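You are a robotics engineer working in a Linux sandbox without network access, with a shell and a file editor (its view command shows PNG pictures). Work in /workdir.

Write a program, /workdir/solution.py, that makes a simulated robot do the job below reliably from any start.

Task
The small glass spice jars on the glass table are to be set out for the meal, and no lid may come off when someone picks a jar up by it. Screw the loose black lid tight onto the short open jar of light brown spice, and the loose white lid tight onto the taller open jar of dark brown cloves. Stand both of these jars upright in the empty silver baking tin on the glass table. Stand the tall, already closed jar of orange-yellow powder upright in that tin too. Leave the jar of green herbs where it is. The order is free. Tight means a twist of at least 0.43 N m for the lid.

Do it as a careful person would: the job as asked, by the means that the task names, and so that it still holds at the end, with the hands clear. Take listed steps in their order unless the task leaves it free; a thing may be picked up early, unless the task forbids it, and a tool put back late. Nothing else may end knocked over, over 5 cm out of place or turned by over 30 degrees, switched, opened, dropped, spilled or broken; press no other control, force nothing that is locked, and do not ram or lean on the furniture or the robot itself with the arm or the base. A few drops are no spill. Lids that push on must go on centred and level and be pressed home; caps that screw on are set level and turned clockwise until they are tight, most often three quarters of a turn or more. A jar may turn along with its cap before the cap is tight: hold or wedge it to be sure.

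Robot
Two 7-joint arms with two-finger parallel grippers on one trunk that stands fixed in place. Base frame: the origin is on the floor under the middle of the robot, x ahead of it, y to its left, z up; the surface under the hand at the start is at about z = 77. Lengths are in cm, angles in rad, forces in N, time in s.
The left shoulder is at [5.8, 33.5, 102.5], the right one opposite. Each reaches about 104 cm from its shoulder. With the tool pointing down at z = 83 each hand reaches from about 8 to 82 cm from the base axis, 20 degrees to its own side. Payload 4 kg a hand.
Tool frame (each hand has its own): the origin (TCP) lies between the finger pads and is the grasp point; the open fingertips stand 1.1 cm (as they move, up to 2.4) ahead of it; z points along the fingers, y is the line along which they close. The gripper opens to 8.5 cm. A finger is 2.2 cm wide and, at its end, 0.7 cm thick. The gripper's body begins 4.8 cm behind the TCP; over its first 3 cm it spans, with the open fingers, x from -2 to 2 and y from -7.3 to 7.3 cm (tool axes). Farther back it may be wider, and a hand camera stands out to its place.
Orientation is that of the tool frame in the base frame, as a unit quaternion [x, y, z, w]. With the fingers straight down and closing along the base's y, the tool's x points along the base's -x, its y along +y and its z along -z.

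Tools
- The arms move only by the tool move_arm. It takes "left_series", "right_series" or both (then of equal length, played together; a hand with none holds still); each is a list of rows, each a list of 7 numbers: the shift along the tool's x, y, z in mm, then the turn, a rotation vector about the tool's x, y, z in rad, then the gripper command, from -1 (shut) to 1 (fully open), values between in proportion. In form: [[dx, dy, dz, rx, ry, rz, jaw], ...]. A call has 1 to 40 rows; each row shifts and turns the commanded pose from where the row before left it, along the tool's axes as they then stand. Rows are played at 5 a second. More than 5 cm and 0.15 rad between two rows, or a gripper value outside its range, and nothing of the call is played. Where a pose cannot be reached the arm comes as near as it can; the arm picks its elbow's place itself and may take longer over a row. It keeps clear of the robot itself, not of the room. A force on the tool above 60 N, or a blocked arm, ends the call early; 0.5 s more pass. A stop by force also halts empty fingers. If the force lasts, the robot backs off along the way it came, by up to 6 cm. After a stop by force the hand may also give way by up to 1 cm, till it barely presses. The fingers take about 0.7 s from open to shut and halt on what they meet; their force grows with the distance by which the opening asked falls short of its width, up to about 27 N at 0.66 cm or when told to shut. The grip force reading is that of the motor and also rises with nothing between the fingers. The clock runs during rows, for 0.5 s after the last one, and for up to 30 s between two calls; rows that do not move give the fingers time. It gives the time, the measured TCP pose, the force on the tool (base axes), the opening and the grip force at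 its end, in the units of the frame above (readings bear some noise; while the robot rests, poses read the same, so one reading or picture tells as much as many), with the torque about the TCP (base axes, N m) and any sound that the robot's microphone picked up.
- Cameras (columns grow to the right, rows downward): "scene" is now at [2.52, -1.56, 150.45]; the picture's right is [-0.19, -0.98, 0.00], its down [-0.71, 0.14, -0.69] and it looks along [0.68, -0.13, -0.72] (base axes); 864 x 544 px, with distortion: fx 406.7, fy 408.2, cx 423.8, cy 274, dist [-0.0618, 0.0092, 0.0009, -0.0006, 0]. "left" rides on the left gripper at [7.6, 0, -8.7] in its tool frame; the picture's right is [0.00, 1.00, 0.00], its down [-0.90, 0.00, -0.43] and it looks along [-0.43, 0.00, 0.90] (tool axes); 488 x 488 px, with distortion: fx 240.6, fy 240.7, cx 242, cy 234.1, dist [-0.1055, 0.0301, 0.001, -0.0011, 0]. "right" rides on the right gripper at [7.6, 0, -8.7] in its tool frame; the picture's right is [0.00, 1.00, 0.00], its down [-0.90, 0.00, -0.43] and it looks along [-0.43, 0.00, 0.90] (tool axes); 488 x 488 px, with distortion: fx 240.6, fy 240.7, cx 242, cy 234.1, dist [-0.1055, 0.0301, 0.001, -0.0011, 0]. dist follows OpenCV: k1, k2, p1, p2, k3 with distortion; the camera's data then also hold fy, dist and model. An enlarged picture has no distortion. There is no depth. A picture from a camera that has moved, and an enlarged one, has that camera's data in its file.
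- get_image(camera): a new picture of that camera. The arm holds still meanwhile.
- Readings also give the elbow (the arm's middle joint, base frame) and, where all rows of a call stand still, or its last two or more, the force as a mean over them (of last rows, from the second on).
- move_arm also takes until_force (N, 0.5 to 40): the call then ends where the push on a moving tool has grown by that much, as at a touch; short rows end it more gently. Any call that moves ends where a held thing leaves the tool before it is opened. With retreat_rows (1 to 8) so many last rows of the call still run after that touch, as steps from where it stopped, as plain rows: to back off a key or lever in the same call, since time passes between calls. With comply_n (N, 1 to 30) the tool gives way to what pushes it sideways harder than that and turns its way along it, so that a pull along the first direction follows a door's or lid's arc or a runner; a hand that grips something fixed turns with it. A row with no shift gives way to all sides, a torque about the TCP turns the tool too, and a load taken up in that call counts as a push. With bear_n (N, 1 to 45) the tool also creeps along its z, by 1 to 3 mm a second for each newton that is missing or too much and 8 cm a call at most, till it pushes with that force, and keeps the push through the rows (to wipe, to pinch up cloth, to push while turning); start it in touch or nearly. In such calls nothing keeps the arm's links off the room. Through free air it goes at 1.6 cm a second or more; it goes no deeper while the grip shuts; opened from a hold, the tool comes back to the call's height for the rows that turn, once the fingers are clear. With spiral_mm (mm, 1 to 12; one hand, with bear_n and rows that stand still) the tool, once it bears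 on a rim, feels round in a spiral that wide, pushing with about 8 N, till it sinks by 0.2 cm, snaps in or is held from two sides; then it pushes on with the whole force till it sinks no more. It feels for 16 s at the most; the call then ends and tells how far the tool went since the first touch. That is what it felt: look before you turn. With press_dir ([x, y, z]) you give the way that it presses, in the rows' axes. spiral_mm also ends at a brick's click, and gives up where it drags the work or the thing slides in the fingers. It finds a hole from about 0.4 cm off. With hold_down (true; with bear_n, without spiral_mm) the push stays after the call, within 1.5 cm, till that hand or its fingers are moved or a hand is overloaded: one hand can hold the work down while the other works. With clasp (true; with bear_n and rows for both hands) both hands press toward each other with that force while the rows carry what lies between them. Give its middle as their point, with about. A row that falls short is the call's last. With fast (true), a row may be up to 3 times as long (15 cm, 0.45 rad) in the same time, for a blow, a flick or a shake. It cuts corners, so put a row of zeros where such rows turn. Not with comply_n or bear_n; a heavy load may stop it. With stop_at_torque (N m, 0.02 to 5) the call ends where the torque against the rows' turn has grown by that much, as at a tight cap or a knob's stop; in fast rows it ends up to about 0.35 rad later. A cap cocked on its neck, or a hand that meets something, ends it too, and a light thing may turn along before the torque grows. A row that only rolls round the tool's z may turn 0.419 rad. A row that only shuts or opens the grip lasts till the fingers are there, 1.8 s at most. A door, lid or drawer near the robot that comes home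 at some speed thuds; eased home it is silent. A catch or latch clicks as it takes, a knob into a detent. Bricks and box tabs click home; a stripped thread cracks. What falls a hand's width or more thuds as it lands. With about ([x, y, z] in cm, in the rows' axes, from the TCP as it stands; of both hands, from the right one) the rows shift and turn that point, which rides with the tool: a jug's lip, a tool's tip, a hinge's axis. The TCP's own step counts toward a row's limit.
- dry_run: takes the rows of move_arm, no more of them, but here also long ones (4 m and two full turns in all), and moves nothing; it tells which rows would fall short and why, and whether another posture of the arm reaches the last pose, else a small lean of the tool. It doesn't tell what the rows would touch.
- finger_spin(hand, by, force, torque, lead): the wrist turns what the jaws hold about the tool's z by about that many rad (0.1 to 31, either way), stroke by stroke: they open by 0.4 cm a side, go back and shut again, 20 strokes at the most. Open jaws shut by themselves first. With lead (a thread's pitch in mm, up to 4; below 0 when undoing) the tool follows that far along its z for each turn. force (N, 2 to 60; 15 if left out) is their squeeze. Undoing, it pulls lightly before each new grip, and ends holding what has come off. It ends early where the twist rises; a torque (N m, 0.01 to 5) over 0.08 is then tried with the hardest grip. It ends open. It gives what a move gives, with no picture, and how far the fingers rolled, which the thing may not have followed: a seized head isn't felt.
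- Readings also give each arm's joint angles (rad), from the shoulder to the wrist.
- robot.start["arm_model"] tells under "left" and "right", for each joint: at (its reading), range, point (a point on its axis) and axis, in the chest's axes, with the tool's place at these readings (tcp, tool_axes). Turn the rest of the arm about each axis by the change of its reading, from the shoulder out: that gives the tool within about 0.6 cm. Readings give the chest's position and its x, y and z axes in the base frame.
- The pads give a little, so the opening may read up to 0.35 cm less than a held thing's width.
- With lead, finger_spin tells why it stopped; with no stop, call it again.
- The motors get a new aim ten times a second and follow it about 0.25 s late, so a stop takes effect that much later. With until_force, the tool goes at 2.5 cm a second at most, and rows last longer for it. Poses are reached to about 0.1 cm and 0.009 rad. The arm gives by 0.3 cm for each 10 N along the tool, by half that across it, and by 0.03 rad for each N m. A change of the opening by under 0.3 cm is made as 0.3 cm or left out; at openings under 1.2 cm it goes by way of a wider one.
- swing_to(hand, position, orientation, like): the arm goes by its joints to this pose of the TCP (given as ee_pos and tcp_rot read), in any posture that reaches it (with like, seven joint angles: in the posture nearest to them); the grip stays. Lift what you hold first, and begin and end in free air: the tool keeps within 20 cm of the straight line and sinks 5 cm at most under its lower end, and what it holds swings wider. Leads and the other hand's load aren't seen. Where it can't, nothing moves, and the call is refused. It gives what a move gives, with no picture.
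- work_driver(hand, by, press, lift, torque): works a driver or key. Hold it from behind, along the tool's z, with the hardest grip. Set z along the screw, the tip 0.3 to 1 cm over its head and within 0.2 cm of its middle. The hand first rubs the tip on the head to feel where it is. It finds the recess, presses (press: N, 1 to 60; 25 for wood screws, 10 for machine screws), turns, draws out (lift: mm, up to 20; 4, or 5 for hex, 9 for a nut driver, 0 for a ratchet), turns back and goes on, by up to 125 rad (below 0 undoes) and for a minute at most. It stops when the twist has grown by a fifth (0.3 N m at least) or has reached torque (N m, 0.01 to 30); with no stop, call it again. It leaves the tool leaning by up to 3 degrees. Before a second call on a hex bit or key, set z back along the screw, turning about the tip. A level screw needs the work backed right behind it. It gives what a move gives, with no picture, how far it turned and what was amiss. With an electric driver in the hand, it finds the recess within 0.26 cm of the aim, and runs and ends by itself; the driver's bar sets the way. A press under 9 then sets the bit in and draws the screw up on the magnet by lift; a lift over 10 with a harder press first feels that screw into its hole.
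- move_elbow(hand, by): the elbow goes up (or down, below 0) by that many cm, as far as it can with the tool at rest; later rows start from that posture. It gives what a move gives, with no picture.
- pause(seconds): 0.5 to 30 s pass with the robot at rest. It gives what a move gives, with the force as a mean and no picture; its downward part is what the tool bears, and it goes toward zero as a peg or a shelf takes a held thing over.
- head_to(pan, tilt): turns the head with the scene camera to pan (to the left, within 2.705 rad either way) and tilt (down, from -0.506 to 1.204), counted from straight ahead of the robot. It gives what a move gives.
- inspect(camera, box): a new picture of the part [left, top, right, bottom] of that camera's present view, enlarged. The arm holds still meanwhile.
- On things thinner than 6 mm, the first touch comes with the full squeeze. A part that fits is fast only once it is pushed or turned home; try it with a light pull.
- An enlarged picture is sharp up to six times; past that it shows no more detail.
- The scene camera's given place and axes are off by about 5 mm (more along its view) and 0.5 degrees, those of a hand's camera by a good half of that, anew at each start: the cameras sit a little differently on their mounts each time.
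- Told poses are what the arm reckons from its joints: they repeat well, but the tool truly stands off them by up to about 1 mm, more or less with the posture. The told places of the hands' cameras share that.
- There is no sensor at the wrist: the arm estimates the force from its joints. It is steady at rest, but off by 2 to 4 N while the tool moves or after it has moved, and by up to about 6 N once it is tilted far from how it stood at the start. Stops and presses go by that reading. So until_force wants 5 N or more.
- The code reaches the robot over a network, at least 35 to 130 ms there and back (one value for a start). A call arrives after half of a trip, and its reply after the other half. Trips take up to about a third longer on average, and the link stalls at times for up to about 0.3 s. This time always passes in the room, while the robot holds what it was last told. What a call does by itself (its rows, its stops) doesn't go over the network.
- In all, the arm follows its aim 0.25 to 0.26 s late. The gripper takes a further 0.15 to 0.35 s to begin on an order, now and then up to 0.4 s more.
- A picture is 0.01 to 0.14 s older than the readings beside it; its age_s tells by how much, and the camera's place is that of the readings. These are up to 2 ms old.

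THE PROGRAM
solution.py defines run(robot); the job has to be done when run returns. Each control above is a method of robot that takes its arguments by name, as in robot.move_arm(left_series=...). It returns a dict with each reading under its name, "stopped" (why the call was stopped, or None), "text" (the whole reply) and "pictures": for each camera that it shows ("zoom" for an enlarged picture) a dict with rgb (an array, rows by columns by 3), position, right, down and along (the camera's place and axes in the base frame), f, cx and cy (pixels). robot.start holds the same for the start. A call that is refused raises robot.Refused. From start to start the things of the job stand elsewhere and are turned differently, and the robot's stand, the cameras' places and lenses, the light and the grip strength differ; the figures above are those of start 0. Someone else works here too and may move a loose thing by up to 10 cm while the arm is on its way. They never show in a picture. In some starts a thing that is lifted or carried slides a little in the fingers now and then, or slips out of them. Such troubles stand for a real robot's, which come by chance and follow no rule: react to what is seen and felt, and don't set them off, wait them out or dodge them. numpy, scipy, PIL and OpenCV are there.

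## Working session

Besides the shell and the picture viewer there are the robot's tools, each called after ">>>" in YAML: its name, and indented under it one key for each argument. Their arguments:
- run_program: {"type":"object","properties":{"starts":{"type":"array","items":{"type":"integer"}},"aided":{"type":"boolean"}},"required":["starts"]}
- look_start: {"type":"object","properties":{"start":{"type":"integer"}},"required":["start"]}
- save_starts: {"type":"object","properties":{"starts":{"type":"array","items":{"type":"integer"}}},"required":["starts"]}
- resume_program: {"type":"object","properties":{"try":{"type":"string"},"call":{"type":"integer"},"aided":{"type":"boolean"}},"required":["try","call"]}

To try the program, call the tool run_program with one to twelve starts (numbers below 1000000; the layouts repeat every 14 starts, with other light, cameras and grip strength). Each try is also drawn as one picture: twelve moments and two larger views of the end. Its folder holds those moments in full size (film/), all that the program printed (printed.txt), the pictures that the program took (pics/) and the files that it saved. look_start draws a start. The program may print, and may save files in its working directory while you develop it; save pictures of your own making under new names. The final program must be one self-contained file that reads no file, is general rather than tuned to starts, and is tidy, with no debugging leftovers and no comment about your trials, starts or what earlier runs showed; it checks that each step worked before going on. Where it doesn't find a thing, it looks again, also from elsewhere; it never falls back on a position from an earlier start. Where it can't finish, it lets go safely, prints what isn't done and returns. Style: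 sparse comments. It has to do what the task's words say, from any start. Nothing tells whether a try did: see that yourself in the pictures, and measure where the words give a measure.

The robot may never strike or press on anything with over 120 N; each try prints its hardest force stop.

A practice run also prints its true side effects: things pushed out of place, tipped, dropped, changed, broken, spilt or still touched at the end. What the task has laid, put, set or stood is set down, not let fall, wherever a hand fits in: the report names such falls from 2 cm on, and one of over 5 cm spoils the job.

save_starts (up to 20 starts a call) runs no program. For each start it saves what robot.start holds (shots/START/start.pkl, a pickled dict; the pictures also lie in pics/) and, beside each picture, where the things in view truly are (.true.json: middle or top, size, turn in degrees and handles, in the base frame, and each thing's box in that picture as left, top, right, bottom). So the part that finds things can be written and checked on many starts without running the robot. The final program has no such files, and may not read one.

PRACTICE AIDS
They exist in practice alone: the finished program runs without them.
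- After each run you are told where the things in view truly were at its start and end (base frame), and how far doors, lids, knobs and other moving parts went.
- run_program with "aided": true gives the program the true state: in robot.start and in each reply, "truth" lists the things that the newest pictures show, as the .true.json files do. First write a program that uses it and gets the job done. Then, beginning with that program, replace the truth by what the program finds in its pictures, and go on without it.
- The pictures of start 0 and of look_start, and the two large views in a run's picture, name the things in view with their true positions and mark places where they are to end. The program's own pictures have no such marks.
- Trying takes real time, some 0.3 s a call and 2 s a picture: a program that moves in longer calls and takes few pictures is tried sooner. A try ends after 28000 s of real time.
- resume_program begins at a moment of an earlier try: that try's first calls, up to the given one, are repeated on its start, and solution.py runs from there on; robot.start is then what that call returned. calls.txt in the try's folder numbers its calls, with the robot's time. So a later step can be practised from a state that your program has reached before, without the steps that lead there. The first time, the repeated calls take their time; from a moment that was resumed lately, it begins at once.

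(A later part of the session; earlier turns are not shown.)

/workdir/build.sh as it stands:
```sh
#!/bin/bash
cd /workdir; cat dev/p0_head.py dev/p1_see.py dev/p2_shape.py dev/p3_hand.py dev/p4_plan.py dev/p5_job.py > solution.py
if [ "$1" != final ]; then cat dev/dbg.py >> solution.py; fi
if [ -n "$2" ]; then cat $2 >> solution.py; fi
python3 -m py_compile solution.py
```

```bash
cd /workdir; for s in 2055 37 38; do echo == $s; grep -n -E "try_pull|###|!!!" runs/020_start$s/log.txt | cut -c1-260; done
```

```text
== 2055
283:### holder opened before pull
285:144 move_arm [_close>close>_try_pull>set_gap] t236.0 r p[49.58, 19.29, 80.1] az63.9 ln75.5 F[-0.3, -1.1, -2.7] Tz0.0/0.02 g8.53/0.0 J[ 1.   1.2  0.4  2.  -2.8  1.4  2.8] 
286:145 move_arm [_close>close>_try_pull>try_pull>regrip>set_gap] t237.1 l p[49.92, 20.04, 87.76] az75.9 ln0.3 F[0.5, 0.7, -0.5] Tz0.01/0.0 g5.81/0.0 J[ 0.7  0.6  0.6  1.7 -0.4  0.9 -1.3] 
287:146 move_arm [_close>close>_try_pull>try_pull>regrip>grip>set_gap] t239.0 l p[49.92, 20.04, 87.77] az75.9 ln0.2 F[0.3, 0.9, -0.4] Tz0.01/0.01 g4.32/42.6 J[ 0.7  0.6  0.6  1.7 -0.4  0.9 -1.3] 
289:147 move_arm [_close>close>_try_pull>try_pull>touch] t240.9 l p[49.93, 20.1, 89.3] az75.9 ln0.2 F[-0.9, 1.0, -2.5] Tz-0.11/0.0 g4.32/42.2 J[ 0.7  0.6  0.6  1.7 -0.4  1.  -1.3] until_force=7.0
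292:148 move_arm [_close>close>_try_pull>try_pull>set_gap] t241.6 r p[49.58, 19.29, 80.1] az63.9 ln75.5 F[-0.4, -1.1, -2.7] Tz-0.12/0.0 g8.53/0.0 J[ 1.   1.2  0.4  2.  -2.8  1.4  2.8] 
294:149 move_arm [_close>close>_try_pull>try_pull>touch] t243.6 l p[49.96, 20.05, 87.8] az75.9 ln0.3 F[0.1, 1.1, -1.4] Tz0.16/0.02 g4.32/42.2 J[ 0.7  0.6  0.6  1.7 -0.4  0.9 -1.3] until_force=6.0
296:!!! the white lid or its jar gave way to a pull
372:197 move_arm [_close>close>_try_pull>try_pull>regrip>set_gap] t325.7 l p[49.92, 20.07, 87.73] az99.5 ln0.2 F[-0.9, 2.3, -0.4] Tz0.09/-0.02 g5.81/0.0 J[ 0.4  0.5  0.1  1.7 -0.1  0.9 -1.9] 
373:198 move_arm [_close>close>_try_pull>try_pull>regrip>grip>set_gap] t327.5 l p[49.94, 20.05, 87.75] az99.5 ln0.2 F[0.0, 0.6, -1.0] Tz0.06/-0.17 g4.32/42.4 J[ 0.4  0.5  0.1  1.7 -0.1  0.9 -1.9] 
375:199 move_arm [_close>close>_try_pull>try_pull>touch] t329.1 l p[49.87, 20.08, 88.09] az99.5 ln0.2 F[0.4, 1.8, -2.3] Tz-0.04/-0.14 g4.32/42.5 J[ 0.4  0.5  0.1  1.7 -0.1  0.9 -1.9] until_force=7.0 || stopped in row 5 (left hand): the force on the tool change
378:200 move_arm [_close>close>_try_pull>try_pull] t330.3 l p[49.9, 20.05, 87.95] az99.5 ln0.4 F[-0.8, 2.4, 3.4] Tz0.04/-0.17 g4.32/42.5 J[ 0.4  0.5  0.1  1.7 -0.1  0.9 -1.9] 
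699:361 move_arm [_close>close>_try_pull>try_pull>regrip>set_gap] t616.9 l p[62.04, 2.32, 85.46] az92.4 ln0.0 F[0.0, 0.8, -1.1] Tz-0.15/-0.04 g5.81/0.1 J[ 0.7  1.   0.4  1.  -0.3  1.3 -1.9] 
700:362 move_arm [_close>close>_try_pull>try_pull>regrip>settle] t617.6 l p[61.91, 2.3, 85.36] az92.3 ln0.0 F[-0.1, 1.2, -0.9] Tz-0.01/-0.05 g5.81/0.0 J[ 0.7  1.   0.4  1.  -0.3  1.3 -1.9] 
701:363 move_arm [_close>close>_try_pull>try_pull>regrip>grip>set_gap] t619.3 l p[61.89, 2.23, 85.41] az92.3 ln0.2 F[-0.6, -0.2, 1.0] Tz-0.09/0.0 g4.35/42.2 J[ 0.7  1.   0.4  1.  -0.3  1.2 -1.9] 
703:364 move_arm [_close>close>_try_pull>try_pull>touch] t620.9 l p[61.92, 2.29, 85.69] az92.4 ln0.2 F[-1.5, 0.6, -2.6] Tz-0.15/0.04 g4.35/43.1 J[ 0.7  1.   0.4  1.  -0.3  1.3 -1.9] until_force=7.0 || stopped in row 5 (left hand): the force on the tool changed
706:365 move_arm [_close>close>_try_pull>try_pull] t622.0 l p[61.97, 2.28, 85.56] az92.3 ln0.1 F[-3.3, 0.3, 2.3] Tz-0.1/-0.16 g4.35/42.9 J[ 0.6  1.   0.4  1.  -0.3  1.3 -1.9] 
708:### belief flipped
796:409 move_arm [_close>close>_try_pull>try_pull>regrip>set_gap] t706.5 l p[61.77, 2.51, 85.39] az99.4 ln0.3 F[0.3, -0.3, -1.1] Tz0.0/-0.08 g5.81/0.0 J[ 0.6  0.9  0.2  1.  -0.2  1.2 -2.1] 
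797:410 move_arm [_close>close>_try_pull>try_pull>regrip>grip>set_gap] t708.4 l p[61.72, 2.49, 85.42] az99.4 ln0.2 F[-0.4, -0.4, -0.3] Tz-0.01/-0.14 g4.35/42.2 J[ 0.6  0.9  0.2  1.  -0.2  1.2 -2.1] 
799:411 move_arm [_close>close>_try_pull>try_pull>touch] t710.0 l p[61.69, 2.58, 85.8] az99.5 ln0.2 F[-0.7, 0.8, -4.0] Tz-0.1/-0.2 g4.35/42.3 J[ 0.6  0.9  0.2  1.  -0.2  1.2 -2.1] until_force=7.0 || stopped in row 5 (left hand): the force on the tool changed b
802:412 move_arm [_close>close>_try_pull>try_pull] t711.1 l p[61.75, 2.53, 85.63] az99.4 ln0.2 F[-1.8, 2.0, 2.8] Tz-0.03/0.02 g4.35/42.7 J[ 0.6  0.9  0.2  1.  -0.2  1.2 -2.1] 
== 37
228:### holder opened before pull
230:117 move_arm [_close>close>_try_pull>set_gap] t202.0 r p[48.47, 8.85, 80.11] az69.1 ln75.4 F[1.8, -2.7, -2.5] Tz0.0/0.57 g8.53/0.0 J[ 0.7  1.2  0.4  2.1 -2.5  1.7  3. ] 
231:118 move_arm [_close>close>_try_pull>try_pull>regrip>set_gap] t203.3 l p[48.78, 9.62, 87.82] az83.7 ln0.1 F[-0.2, -1.5, 0.5] Tz0.0/0.55 g5.84/0.1 J[ 0.8  0.6  0.5  1.6 -0.3  1.  -1.7] 
232:119 move_arm [_close>close>_try_pull>try_pull>regrip>grip>set_gap] t205.0 l p[48.78, 9.62, 87.83] az83.7 ln0.1 F[-0.3, -1.4, 0.6] Tz0.0/0.56 g4.37/26.1 J[ 0.8  0.6  0.5  1.6 -0.3  1.  -1.7] 
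234:120 move_arm [_close>close>_try_pull>try_pull>touch] t207.0 l p[48.8, 9.52, 89.31] az83.7 ln0.1 F[0.1, -0.7, -3.0] Tz-0.07/0.57 g4.37/26.2 J[ 0.8  0.6  0.5  1.6 -0.3  1.  -1.7] until_force=7.0
237:121 move_arm [_close>close>_try_pull>try_pull>set_gap] t207.8 r p[48.47, 8.85, 80.11] az69.1 ln75.4 F[1.8, -2.6, -2.6] Tz-0.06/0.56 g8.53/0.1 J[ 0.7  1.2  0.4  2.1 -2.5  1.7  3. ] 
239:122 move_arm [_close>close>_try_pull>try_pull>touch] t209.8 l p[48.75, 9.6, 87.81] az83.7 ln0.1 F[0.1, -0.3, -2.4] Tz0.31/0.56 g4.37/25.7 J[ 0.8  0.6  0.5  1.6 -0.3  1.  -1.7] until_force=6.0
241:!!! the white lid or its jar gave way to a pull
319:172 move_arm [_close>close>_try_pull>try_pull>regrip>set_gap] t297.0 l p[48.68, 9.57, 87.81] az105.8 ln0.2 F[0.5, -0.9, -0.3] Tz0.11/0.53 g5.84/0.0 J[ 0.6  0.6  0.2  1.6 -0.1  0.9 -2.2] 
321:173 move_arm [_close>close>_try_pull>try_pull>regrip>grip>set_gap] t298.8 l p[48.65, 9.54, 87.84] az105.8 ln0.1 F[-0.5, -0.7, -0.8] Tz0.1/0.45 g4.33/25.6 J[ 0.6  0.6  0.2  1.6 -0.1  0.9 -2.2] 
323:174 move_arm [_close>close>_try_pull>try_pull>touch] t300.3 l p[48.65, 9.57, 88.04] az105.8 ln0.1 F[-1.9, -0.1, -1.7] Tz0.14/0.63 g4.33/26.0 J[ 0.6  0.6  0.2  1.6 -0.1  0.9 -2.2] until_force=7.0 || stopped in row 4 (left hand): the force on the tool change
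326:175 move_arm [_close>close>_try_pull>try_pull] t301.5 l p[48.69, 9.51, 87.94] az105.6 ln0.2 F[-1.6, 1.5, 2.5] Tz0.33/0.66 g4.33/26.0 J[ 0.6  0.6  0.2  1.6 -0.1  0.9 -2.2] 
672:349 move_arm [_close>close>_try_pull>try_pull>regrip>set_gap] t603.2 l p[59.62, -2.08, 85.42] az71.3 ln0.2 F[0.3, -0.2, 0.8] Tz0.03/0.63 g5.88/0.1 J[ 0.7  1.   0.3  1.  -0.3  1.2 -1.7] 
673:350 move_arm [_close>close>_try_pull>try_pull>regrip>grip>set_gap] t604.9 l p[59.64, -2.09, 85.46] az71.3 ln0.4 F[-0.3, 0.0, 3.5] Tz0.02/0.6 g4.37/25.6 J[ 0.7  1.   0.3  1.  -0.3  1.2 -1.7] 
675:351 move_arm [_close>close>_try_pull>try_pull>touch] t606.5 l p[59.63, -2.04, 85.69] az71.4 ln0.3 F[-0.1, 0.5, -1.9] Tz0.0/0.39 g4.37/25.9 J[ 0.7  1.   0.3  1.  -0.3  1.2 -1.7] until_force=7.0 || stopped in row 5 (left hand): the force on the tool changed 
678:352 move_arm [_close>close>_try_pull>try_pull] t607.8 l p[59.66, -2.13, 85.56] az71.3 ln0.2 F[-1.5, -0.2, 3.1] Tz0.1/0.64 g4.37/25.4 J[ 0.7  1.   0.3  0.9 -0.3  1.3 -1.7] 
680:### belief flipped
786:408 move_arm [_close>close>_try_pull>try_pull>regrip>set_gap] t709.2 l p[59.38, -2.33, 85.42] az93.0 ln0.1 F[0.0, -1.8, 0.3] Tz0.13/0.52 g5.84/0.0 J[ 0.6  1.   0.   1.  -0.   1.2 -2.2] 
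787:409 move_arm [_close>close>_try_pull>try_pull>regrip>grip>set_gap] t711.2 l p[59.42, -2.31, 85.42] az93.0 ln0.2 F[0.4, -2.2, 0.9] Tz0.1/0.67 g4.37/26.1 J[ 0.6  1.   0.1  1.  -0.   1.2 -2.2] 
789:410 move_arm [_close>close>_try_pull>try_pull>touch] t712.7 l p[59.44, -2.22, 85.74] az93.0 ln0.3 F[-0.3, -0.7, -1.5] Tz-0.04/0.4 g4.37/25.8 J[ 0.6  0.9  0.1  1.  -0.   1.2 -2.2] until_force=7.0 || stopped in row 5 (left hand): the force on the tool change
792:411 move_arm [_close>close>_try_pull>try_pull] t713.9 l p[59.41, -2.28, 85.51] az92.6 ln0.1 F[-0.3, -0.8, 3.8] Tz0.15/0.45 g4.37/25.8 J[ 0.6  1.   0.1  1.  -0.   1.2 -2.2] 
== 38
257:### holder opened before pull
259:130 move_arm [_close>close>_try_pull>set_gap] t222.1 r p[59.55, -2.64, 80.11] az63.6 ln75.8 F[2.1, 0.2, 2.8] Tz0.01/0.51 g8.53/0.1 J[ 0.2  1.2  0.2  1.9 -2.2  1.4  3. ] 
260:131 move_arm [_close>close>_try_pull>try_pull>regrip>set_gap] t223.2 l p[59.86, -1.81, 87.79] az89.6 ln0.3 F[0.3, -0.7, -0.7] Tz-0.01/0.53 g5.83/0.0 J[ 0.7  1.   0.4  0.9 -0.4  1.3 -2. ] 
261:132 move_arm [_close>close>_try_pull>try_pull>regrip>settle] t224.0 l p[59.75, -1.91, 87.78] az89.6 ln0.3 F[0.1, -0.7, 0.7] Tz0.11/0.51 g5.83/0.1 J[ 0.7  1.   0.4  0.9 -0.4  1.3 -2. ] 
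262:133 move_arm [_close>close>_try_pull>try_pull>regrip>grip>set_gap] t225.6 l p[59.77, -1.91, 87.81] az89.6 ln0.2 F[0.5, -1.2, 0.8] Tz0.12/0.49 g4.32/25.4 J[ 0.7  1.   0.4  0.9 -0.4  1.3 -2. ] 
264:134 move_arm [_close>close>_try_pull>try_pull>touch] t227.6 l p[59.8, -1.9, 89.26] az89.6 ln0.2 F[-1.0, -1.0, -2.4] Tz-0.01/0.49 g4.32/25.3 J[ 0.7  0.9  0.4  0.9 -0.4  1.4 -2. ] until_force=7.0
267:135 move_arm [_close>close>_try_pull>try_pull>set_gap] t228.3 r p[59.55, -2.63, 80.12] az63.6 ln75.8 F[2.1, 0.3, 2.9] Tz-0.01/0.5 g8.53/0.0 J[ 0.2  1.2  0.2  1.9 -2.2  1.4  3. ] 
269:136 move_arm [_close>close>_try_pull>try_pull>touch] t230.3 l p[59.81, -1.96, 87.8] az89.6 ln0.3 F[-0.5, -0.3, 0.0] Tz-0.06/0.49 g4.32/25.8 J[ 0.7  1.   0.4  0.9 -0.4  1.3 -2. ] until_force=6.0
271:!!! the white lid or its jar gave way to a pull
346:185 move_arm [_close>close>_try_pull>try_pull>regrip>set_gap] t311.7 l p[59.92, -2.03, 87.77] az100.2 ln0.2 F[0.5, -0.3, 1.2] Tz-0.03/0.45 g5.83/0.0 J[ 0.6  0.9  0.   0.9 -0.   1.3 -2.3] 
347:186 move_arm [_close>close>_try_pull>try_pull>regrip>settle] t312.4 l p[59.82, -1.94, 87.78] az100.2 ln0.2 F[-0.6, -1.1, 0.3] Tz0.0/0.46 g5.83/0.0 J[ 0.6  0.9  0.   0.9 -0.   1.3 -2.3] 
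348:187 move_arm [_close>close>_try_pull>try_pull>regrip>grip>set_gap] t314.1 l p[59.81, -1.94, 87.79] az100.2 ln0.2 F[-0.6, -1.3, 0.3] Tz-0.01/0.45 g4.35/25.8 J[ 0.6  0.9  0.   0.9 -0.   1.3 -2.3] 
350:188 move_arm [_close>close>_try_pull>try_pull>touch] t315.6 l p[59.78, -1.93, 88.13] az100.2 ln0.1 F[-0.6, -1.5, -1.8] Tz-0.02/0.31 g4.35/25.4 J[ 0.6  0.9  0.   0.9 -0.   1.3 -2.3] until_force=7.0 || stopped in row 5 (left hand): the force on the tool chan
353:189 move_arm [_close>close>_try_pull>try_pull] t316.8 l p[59.84, -1.97, 87.95] az99.8 ln0.3 F[-1.6, -0.2, 4.8] Tz0.13/0.24 g4.35/25.6 J[ 0.6  0.9  0.   0.9 -0.   1.3 -2.3] 
679:356 move_arm [_close>close>_try_pull>try_pull>regrip>set_gap] t632.5 l p[55.95, -7.95, 85.37] az95.5 ln0.2 F[0.5, -1.9, 0.9] Tz0.13/0.32 g5.8/0.1 J[ 0.8  1.   0.2  0.9 -0.2  1.3 -2.2] 
680:357 move_arm [_close>close>_try_pull>try_pull>regrip>grip>set_gap] t634.4 l p[55.91, -7.96, 85.4] az95.5 ln0.1 F[-0.2, -2.3, 1.4] Tz0.13/0.3 g4.35/25.4 J[ 0.8  1.   0.2  0.9 -0.2  1.3 -2.2] 
682:358 move_arm [_close>close>_try_pull>try_pull>touch] t635.8 l p[55.88, -7.91, 85.62] az95.5 ln0.1 F[-0.7, -0.3, -0.2] Tz0.12/0.45 g4.35/25.5 J[ 0.8  1.   0.2  0.9 -0.2  1.3 -2.2] until_force=7.0 || stopped in row 4 (left hand): the force on the tool change
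685:359 move_arm [_close>close>_try_pull>try_pull] t636.8 l p[55.92, -7.95, 85.51] az95.2 ln0.1 F[-1.7, 1.1, 2.9] Tz0.28/-0.12 g4.35/25.9 J[ 0.8  1.   0.2  0.9 -0.2  1.3 -2.2] 
686:### belief flipped
805:422 move_arm [_close>close>_try_pull>try_pull>regrip>set_gap] t742.2 l p[55.79, -8.02, 85.45] az81.8 ln0.1 F[-0.1, -1.5, 0.2] Tz-0.13/0.5 g5.83/0.1 J[ 0.6  1.  -0.1  0.9  0.1  1.3 -2.2] 
807:423 move_arm [_close>close>_try_pull>try_pull>regrip>grip>set_gap] t744.0 l p[55.78, -8.01, 85.45] az81.7 ln0.2 F[0.0, -1.2, 0.1] Tz-0.11/0.45 g4.32/25.4 J[ 0.6  1.  -0.1  0.9  0.1  1.3 -2.2] 
809:424 move_arm [_close>close>_try_pull>try_pull>touch] t745.5 l p[55.75, -7.95, 85.73] az81.7 ln0.2 F[0.3, -0.9, -1.6] Tz-0.06/0.62 g4.32/25.9 J[ 0.6  1.  -0.1  0.9  0.1  1.3 -2.2] until_force=7.0 || stopped in row 5 (left hand): the force on the tool change
812:425 move_arm [_close>close>_try_pull>try_pull] t746.6 l p[55.81, -7.98, 85.59] az81.7 ln0.3 F[-0.6, 1.0, 3.0] Tz0.07/0.51 g4.32/25.4 J[ 0.6  1.  -0.1  0.9  0.1  1.3 -2.2] 
```

View /workdir/runs/020_start2055/film.png

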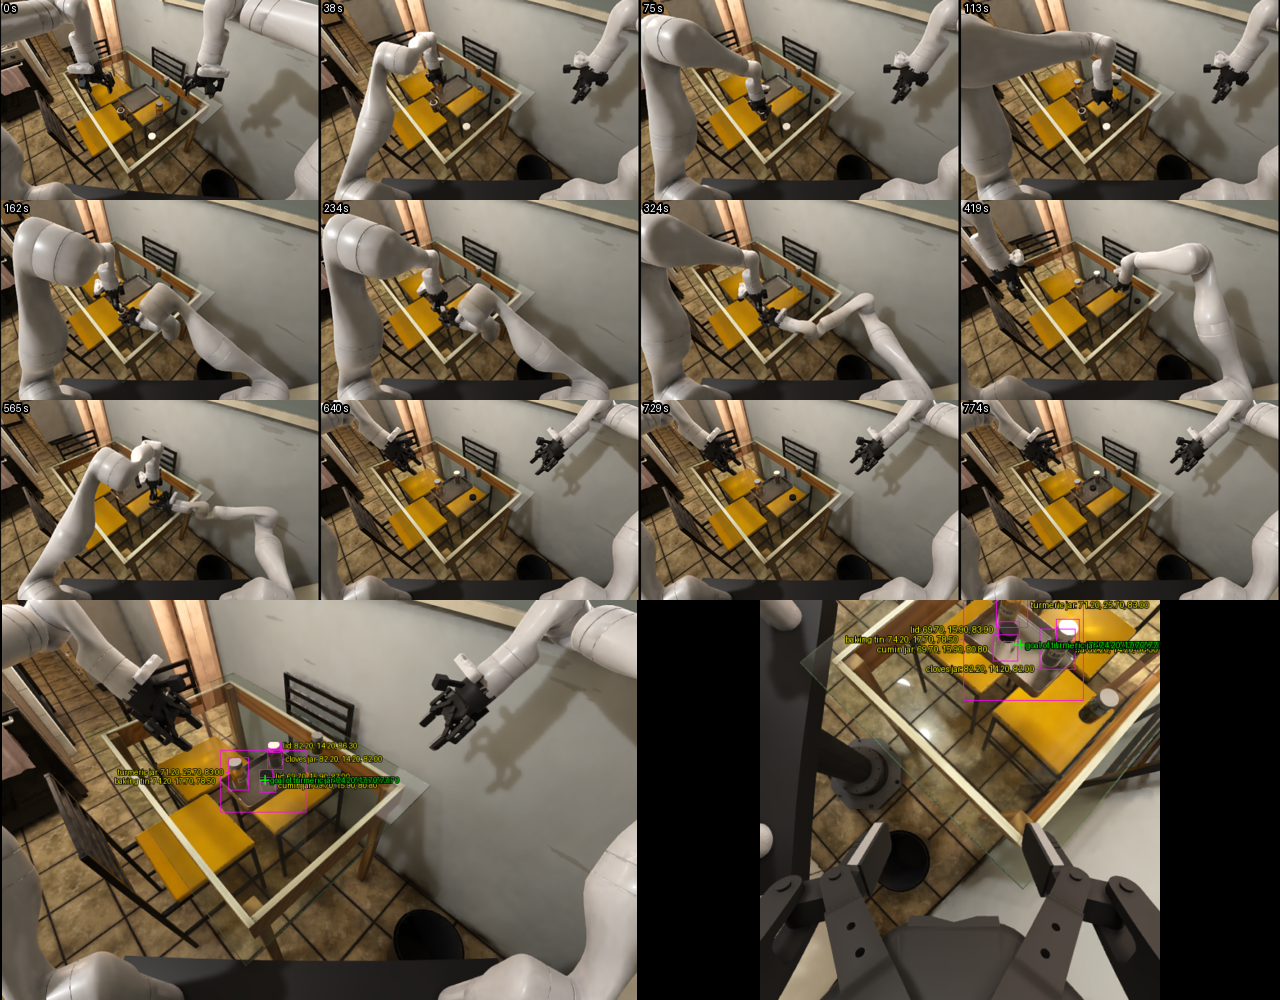

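```bash
cd /workdir; ./build.sh final; awk 'length>100' solution.py | wc -l; grep -c LOG solution.py; python3 -m pyflakes solution.py 2>&1 | head; cp solution.py /tmp/final_021.py
```

```text
0
0
python3.13: No module named pyflakes
```

>>> run_program:
  starts: [54,55,56,57,58,59,60,61,62,63,64,65]

```text
start 54: the program ran to its end; ended at 674 s after 372 calls; force stops 0; side effects: none; picture: runs/021_start54/film.png
truly, at the start (base frame, cm): cumin jar middle [77.0, -13.2, 80.4], turned -60.0 degrees; baking tin middle [74.2, 10.6, 78.5], turned 135.0 degrees; cloves jar middle [56.1, 17.7, 81.6], turned 135.0 degrees; turmeric jar middle [64.3, -3.7, 82.6], turned -63.0 degrees; lid middle [43.8, -1.4, 77.6], turned 135.0 degrees
truly, at the end (base frame, cm): cumin jar middle [69.7, 8.9, 80.8], turned -39.0 degrees; baking tin middle [74.2, 10.6, 78.5], turned 135.0 degrees; cloves jar middle [82.1, 7.4, 82.0], turned 143.0 degrees; turmeric jar middle [71.0, 19.0, 83.0], turned -41.0 degrees; lid middle [69.7, 8.9, 83.9], turned 35.0 degrees; lid middle [82.1, 7.4, 86.3], turned 31.0 degrees
The white lid is tightened to 0.81 N m.
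Looking again: the jar of cloves slipped from the left hand.
The black lid is tightened to 0.82 N m.

start 55: the program ran to its end; ended at 570 s after 322 calls; force stops 0; side effects: none; picture: runs/021_start55/film.png
truly, at the start (base frame, cm): cumin jar middle [82.2, -14.1, 80.4], turned 139.0 degrees; baking tin middle [81.3, 10.6, 78.5], turned 135.0 degrees; cloves jar middle [65.1, 5.2, 81.6], turned 123.0 degrees; turmeric jar middle [67.0, -9.8, 82.6], turned -92.0 degrees; lid middle [50.9, -1.4, 77.6], turned 135.0 degrees; lid middle [70.7, -21.2, 77.6], turned 135.0 degrees
truly, at the end (base frame, cm): cumin jar middle [77.1, 8.7, 80.8], turned 160.0 degrees; baking tin middle [81.3, 10.6, 78.5], turned 135.0 degrees; cloves jar middle [89.7, 7.2, 82.0], turned 99.0 degrees; turmeric jar middle [78.2, 18.5, 83.0], turned -68.0 degrees; lid middle [77.1, 8.7, 83.9], turned 38.0 degrees
The white lid is tightened to 0.97 N m.
The black lid is tightened to 0.96 N m.

start 56: the program ran to its end; ended at 561 s after 319 calls; force stops 0; side effects: none; picture: runs/021_start56/film.png
truly, at the start (base frame, cm): cumin jar middle [67.0, -9.3, 80.4], turned 80.0 degrees; baking tin middle [74.2, 10.6, 78.5], turned 135.0 degrees; cloves jar middle [49.9, 9.8, 81.6], turned 166.0 degrees; turmeric jar middle [55.2, -6.7, 82.6], turned -144.0 degrees; lid middle [43.8, -1.4, 77.6], turned 135.0 degrees; lid middle [63.6, -21.2, 77.6], turned 135.0 degrees
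truly, at the end (base frame, cm): cumin jar middle [70.0, 9.1, 80.8], turned 86.0 degrees; baking tin middle [74.2, 10.6, 78.5], turned 135.0 degrees; cloves jar middle [82.4, 7.5, 82.0], turned 176.0 degrees; turmeric jar middle [71.1, 19.0, 83.0], turned -112.0 degrees; lid middle [70.0, 9.1, 83.9], turned 37.0 degrees; lid middle [82.4, 7.5, 86.3], turned 28.0 degrees
The white lid is tightened to 0.88 N m.
The black lid is tightened to 0.79 N m.

start 57: the program ran to its end; ended at 665 s after 364 calls; force stops 0; side effects: none; picture: runs/021_start57/film.png
truly, at the start (base frame, cm): cumin jar middle [75.4, -16.8, 80.4], turned -60.0 degrees; baking tin middle [74.2, 10.6, 78.5], turned 135.0 degrees; cloves jar middle [63.7, -2.1, 81.6], turned 132.0 degrees; turmeric jar middle [59.5, -11.8, 82.6], turned 97.0 degrees; lid middle [43.8, -1.4, 77.6], turned 135.0 degrees; lid middle [63.6, -21.2, 77.6], turned 135.0 degrees
truly, at the end (base frame, cm): cumin jar middle [69.7, 9.1, 80.8], turned -38.0 degrees; baking tin middle [74.2, 10.6, 78.5], turned 135.0 degrees; cloves jar middle [82.4, 7.5, 82.0], turned 147.0 degrees; turmeric jar middle [71.2, 18.9, 83.0], turned 158.0 degrees; lid middle [69.7, 9.1, 83.9], turned 49.0 degrees; lid middle [82.4, 7.5, 86.3], turned 34.0 degrees
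Looking again: the jar of orange-yellow powder slipped from the left hand.
The white lid is tightened to 0.81 N m.
The black lid is tightened to 0.83 N m.

start 58: the program ran to its end; ended at 571 s after 333 calls; force stops 0; side effects: none; picture: runs/021_start58/film.png
truly, at the start (base frame, cm): cumin jar middle [70.2, -17.7, 80.4], turned 56.0 degrees; baking tin middle [74.2, 3.5, 78.5], turned 135.0 degrees; cloves jar middle [47.5, 4.4, 81.6], turned 76.0 degrees; turmeric jar middle [52.8, -11.3, 82.6], turned -165.0 degrees; lid middle [63.6, -28.3, 77.6], turned 135.0 degrees; lid middle [43.8, -8.5, 77.6], turned 135.0 degrees
truly, at the end (base frame, cm): cumin jar middle [68.8, 4.2, 80.8], turned 76.0 degrees; baking tin middle [74.2, 3.5, 78.5], turned 135.0 degrees; cloves jar middle [82.7, 1.1, 82.0], turned 80.0 degrees; turmeric jar middle [71.5, 12.3, 83.0], turned -135.0 degrees; lid middle [68.8, 4.2, 83.9], turned 44.0 degrees; lid middle [82.7, 1.1, 86.3], turned 31.0 degrees
The white lid is tightened to 0.66 N m.
Looking again: the jar of light brown spice slipped from the right hand.
The black lid is tightened to 0.91 N m.

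start 59: the program ran to its end; ended at 561 s after 313 calls; force stops 0; side effects: none; picture: runs/021_start59/film.png
truly, at the start (base frame, cm): cumin jar middle [72.8, -14.2, 80.4], turned -126.0 degrees; baking tin middle [74.2, 10.6, 78.5], turned 135.0 degrees; cloves jar middle [57.5, 8.0, 81.6], turned -109.0 degrees; turmeric jar middle [60.3, -13.2, 82.6], turned -139.0 degrees; lid middle [63.6, -21.2, 77.6], turned 135.0 degrees; lid middle [43.8, -1.4, 77.6], turned 135.0 degrees
truly, at the end (base frame, cm): cumin jar middle [69.8, 9.2, 80.8], turned -107.0 degrees; baking tin middle [74.2, 10.6, 78.5], turned 135.0 degrees; cloves jar middle [82.8, 7.2, 82.0], turned -131.0 degrees; turmeric jar middle [71.4, 18.7, 83.0], turned -112.0 degrees; lid middle [69.8, 9.2, 83.9], turned 34.0 degrees; lid middle [82.8, 7.2, 86.3], turned -18.0 degrees
The white lid is tightened to 0.85 N m.
The black lid is tightened to 0.83 N m.

start 60: the program ran to its end; ended at 598 s after 330 calls; force stops 0; side effects: none; picture: runs/021_start60/film.png
truly, at the start (base frame, cm): cumin jar middle [65.2, -12.3, 80.4], turned 178.0 degrees; baking tin middle [74.2, 10.6, 78.5], turned 135.0 degrees; cloves jar middle [51.3, 15.9, 81.6], turned -172.0 degrees; turmeric jar middle [52.5, -8.0, 82.6], turned 18.0 degrees; lid middle [43.8, -1.4, 77.6], turned 135.0 degrees; lid middle [63.6, -21.2, 77.6], turned 135.0 degrees
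truly, at the end (base frame, cm): cumin jar middle [70.4, 7.5, 80.8], turned 173.0 degrees; baking tin middle [74.2, 10.6, 78.5], turned 135.0 degrees; cloves jar middle [81.9, 7.6, 82.0], turned -170.0 degrees; turmeric jar middle [70.9, 19.1, 83.0], turned 48.0 degrees; lid middle [70.4, 7.5, 83.9], turned 43.0 degrees; lid middle [81.9, 7.6, 86.3], turned 20.0 degrees
The white lid is tightened to 0.84 N m.
The black lid is tightened to 0.83 N m.

start 61: the program ran to its end; ended at 599 s after 337 calls; force stops 0; side effects: none; picture: runs/021_start61/film.png
truly, at the start (base frame, cm): cumin jar middle [70.3, -8.1, 80.4], turned -104.0 degrees; baking tin middle [74.2, 10.6, 78.5], turned 135.0 degrees; cloves jar middle [48.8, 12.3, 81.6], turned 67.0 degrees; turmeric jar middle [54.0, 1.8, 82.6], turned 34.0 degrees; lid middle [43.8, -1.4, 77.6], turned 135.0 degrees; lid middle [63.6, -21.2, 77.6], turned 135.0 degrees
truly, at the end (base frame, cm): cumin jar middle [69.5, 9.3, 80.8], turned -100.0 degrees; baking tin middle [74.2, 10.6, 78.5], turned 135.0 degrees; cloves jar middle [82.9, 7.3, 82.0], turned 74.0 degrees; turmeric jar middle [71.6, 18.7, 83.0], turned 53.0 degrees; lid middle [69.5, 9.3, 83.9], turned 38.0 degrees; lid middle [82.9, 7.3, 86.3], turned 32.0 degrees
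The white lid is tightened to 0.81 N m.
Looking again: the jar of light brown spice slipped from the right hand.
The black lid is tightened to 1.15 N m.

start 62: the program ran to its end; ended at 574 s after 306 calls; force stops 0; side effects: none; picture: runs/021_start62/film.png
truly, at the start (base frame, cm): cumin jar middle [72.6, -10.8, 80.4], turned 11.0 degrees; baking tin middle [77.8, 7.1, 78.5], turned 135.0 degrees; cloves jar middle [46.8, 4.5, 81.6], turned 134.0 degrees; turmeric jar middle [57.1, -10.3, 82.6], turned -22.0 degrees; lid middle [47.4, -5.0, 77.6], turned 135.0 degrees; lid middle [67.2, -24.7, 77.6], turned 135.0 degrees
truly, at the end (base frame, cm): cumin jar middle [72.3, 5.1, 80.8], turned 18.0 degrees; baking tin middle [77.8, 7.1, 78.5], turned 135.0 degrees; cloves jar middle [85.3, 3.8, 82.0], turned 147.0 degrees; turmeric jar middle [73.7, 15.2, 83.0], turned 4.0 degrees; lid middle [72.3, 5.1, 83.9], turned 37.0 degrees; lid middle [85.3, 3.8, 86.3], turned 44.0 degrees
The white lid is tightened to 0.83 N m.
The black lid is tightened to 0.82 N m.

start 63: the program ran to its end; ended at 584 s after 326 calls; force stops 0; side effects: none; picture: runs/021_start63/film.png
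truly, at the start (base frame, cm): cumin jar middle [72.3, -7.6, 80.4], turned 65.0 degrees; baking tin middle [74.2, 10.6, 78.5], turned 135.0 degrees; cloves jar middle [56.4, 0.9, 81.6], turned 27.0 degrees; turmeric jar middle [60.4, -13.4, 82.6], turned -136.0 degrees; lid middle [43.8, -1.4, 77.6], turned 135.0 degrees; lid middle [63.6, -21.2, 77.6], turned 135.0 degrees
truly, at the end (base frame, cm): cumin jar middle [71.2, 7.7, 80.8], turned 55.0 degrees; baking tin middle [74.2, 10.6, 78.5], turned 135.0 degrees; cloves jar middle [82.7, 7.8, 82.0], turned 33.0 degrees; turmeric jar middle [71.4, 18.8, 83.0], turned -108.0 degrees; lid middle [71.2, 7.7, 83.9], turned 26.0 degrees; lid middle [82.7, 7.8, 86.3], turned 24.0 degrees
The white lid is tightened to 0.82 N m.
The black lid is tightened to 0.76 N m.

start 64: the program ran to its end; ended at 543 s after 315 calls; force stops 0; side effects: none; picture: runs/021_start64/film.png
truly, at the start (base frame, cm): cumin jar middle [79.9, -8.3, 80.4], turned 11.0 degrees; baking tin middle [81.3, 10.6, 78.5], turned 135.0 degrees; cloves jar middle [53.6, 9.8, 81.6], turned 164.0 degrees; turmeric jar middle [61.2, -7.9, 82.6], turned -99.0 degrees; lid middle [70.7, -21.2, 77.6], turned 135.0 degrees; lid middle [50.9, -1.4, 77.6], turned 135.0 degrees
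truly, at the end (base frame, cm): cumin jar middle [76.3, 9.0, 80.8], turned 15.0 degrees; baking tin middle [81.3, 10.6, 78.5], turned 135.0 degrees; cloves jar middle [89.5, 7.7, 82.0], turned 176.0 degrees; turmeric jar middle [78.3, 19.0, 83.0], turned -74.0 degrees; lid middle [76.3, 9.0, 83.9], turned 2.0 degrees
The white lid is tightened to 0.88 N m.
The black lid is tightened to 0.81 N m.

start 65: the program ran to its end; ended at 573 s after 334 calls; force stops 0; side effects: none; picture: runs/021_start65/film.png
truly, at the start (base frame, cm): cumin jar middle [67.2, -7.4, 80.4], turned -128.0 degrees; baking tin middle [74.2, 10.6, 78.5], turned 135.0 degrees; cloves jar middle [48.8, 9.6, 81.6], turned 28.0 degrees; turmeric jar middle [57.3, -1.3, 82.6], turned 51.0 degrees; lid middle [43.8, -1.4, 77.6], turned 135.0 degrees; lid middle [63.6, -21.2, 77.6], turned 135.0 degrees
truly, at the end (base frame, cm): cumin jar middle [71.0, 7.6, 80.8], turned -130.0 degrees; baking tin middle [74.2, 10.6, 78.5], turned 135.0 degrees; cloves jar middle [82.7, 7.7, 82.0], turned 34.0 degrees; turmeric jar middle [71.6, 19.0, 83.0], turned 72.0 degrees; lid middle [71.0, 7.6, 83.9], turned 20.0 degrees; lid middle [82.7, 7.7, 86.3], turned 26.0 degrees
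The white lid is tightened to 0.90 N m.
The black lid is tightened to 0.81 N m.
```

```bash
cd /workdir; python3 - <<'E'
import glob,cv2,numpy as np
ims=[]
for s in range(54,66):
    d=f'runs/021_start{s}'
    z=sorted(glob.glob(d+'/pics/*_zoom.png'))[-1]
    im=cv2.imread(z); h,w=im.shape[:2]
    im=im[:int(h*0.62), int(w*0.12):int(w*0.72)]
    im=cv2.resize(im,(420,300),interpolation=cv2.INTER_CUBIC)
    cv2.putText(im,str(s),(5,20),0,.7,(0,255,0),2); ims.append(im)
cv2.imwrite('/tmp/ends.png',np.vstack([np.hstack(ims[i:i+4]) for i in (0,4,8)]))
E
cmp solution.py runs/021_start54/solution.py && echo same
```

```text
same
```

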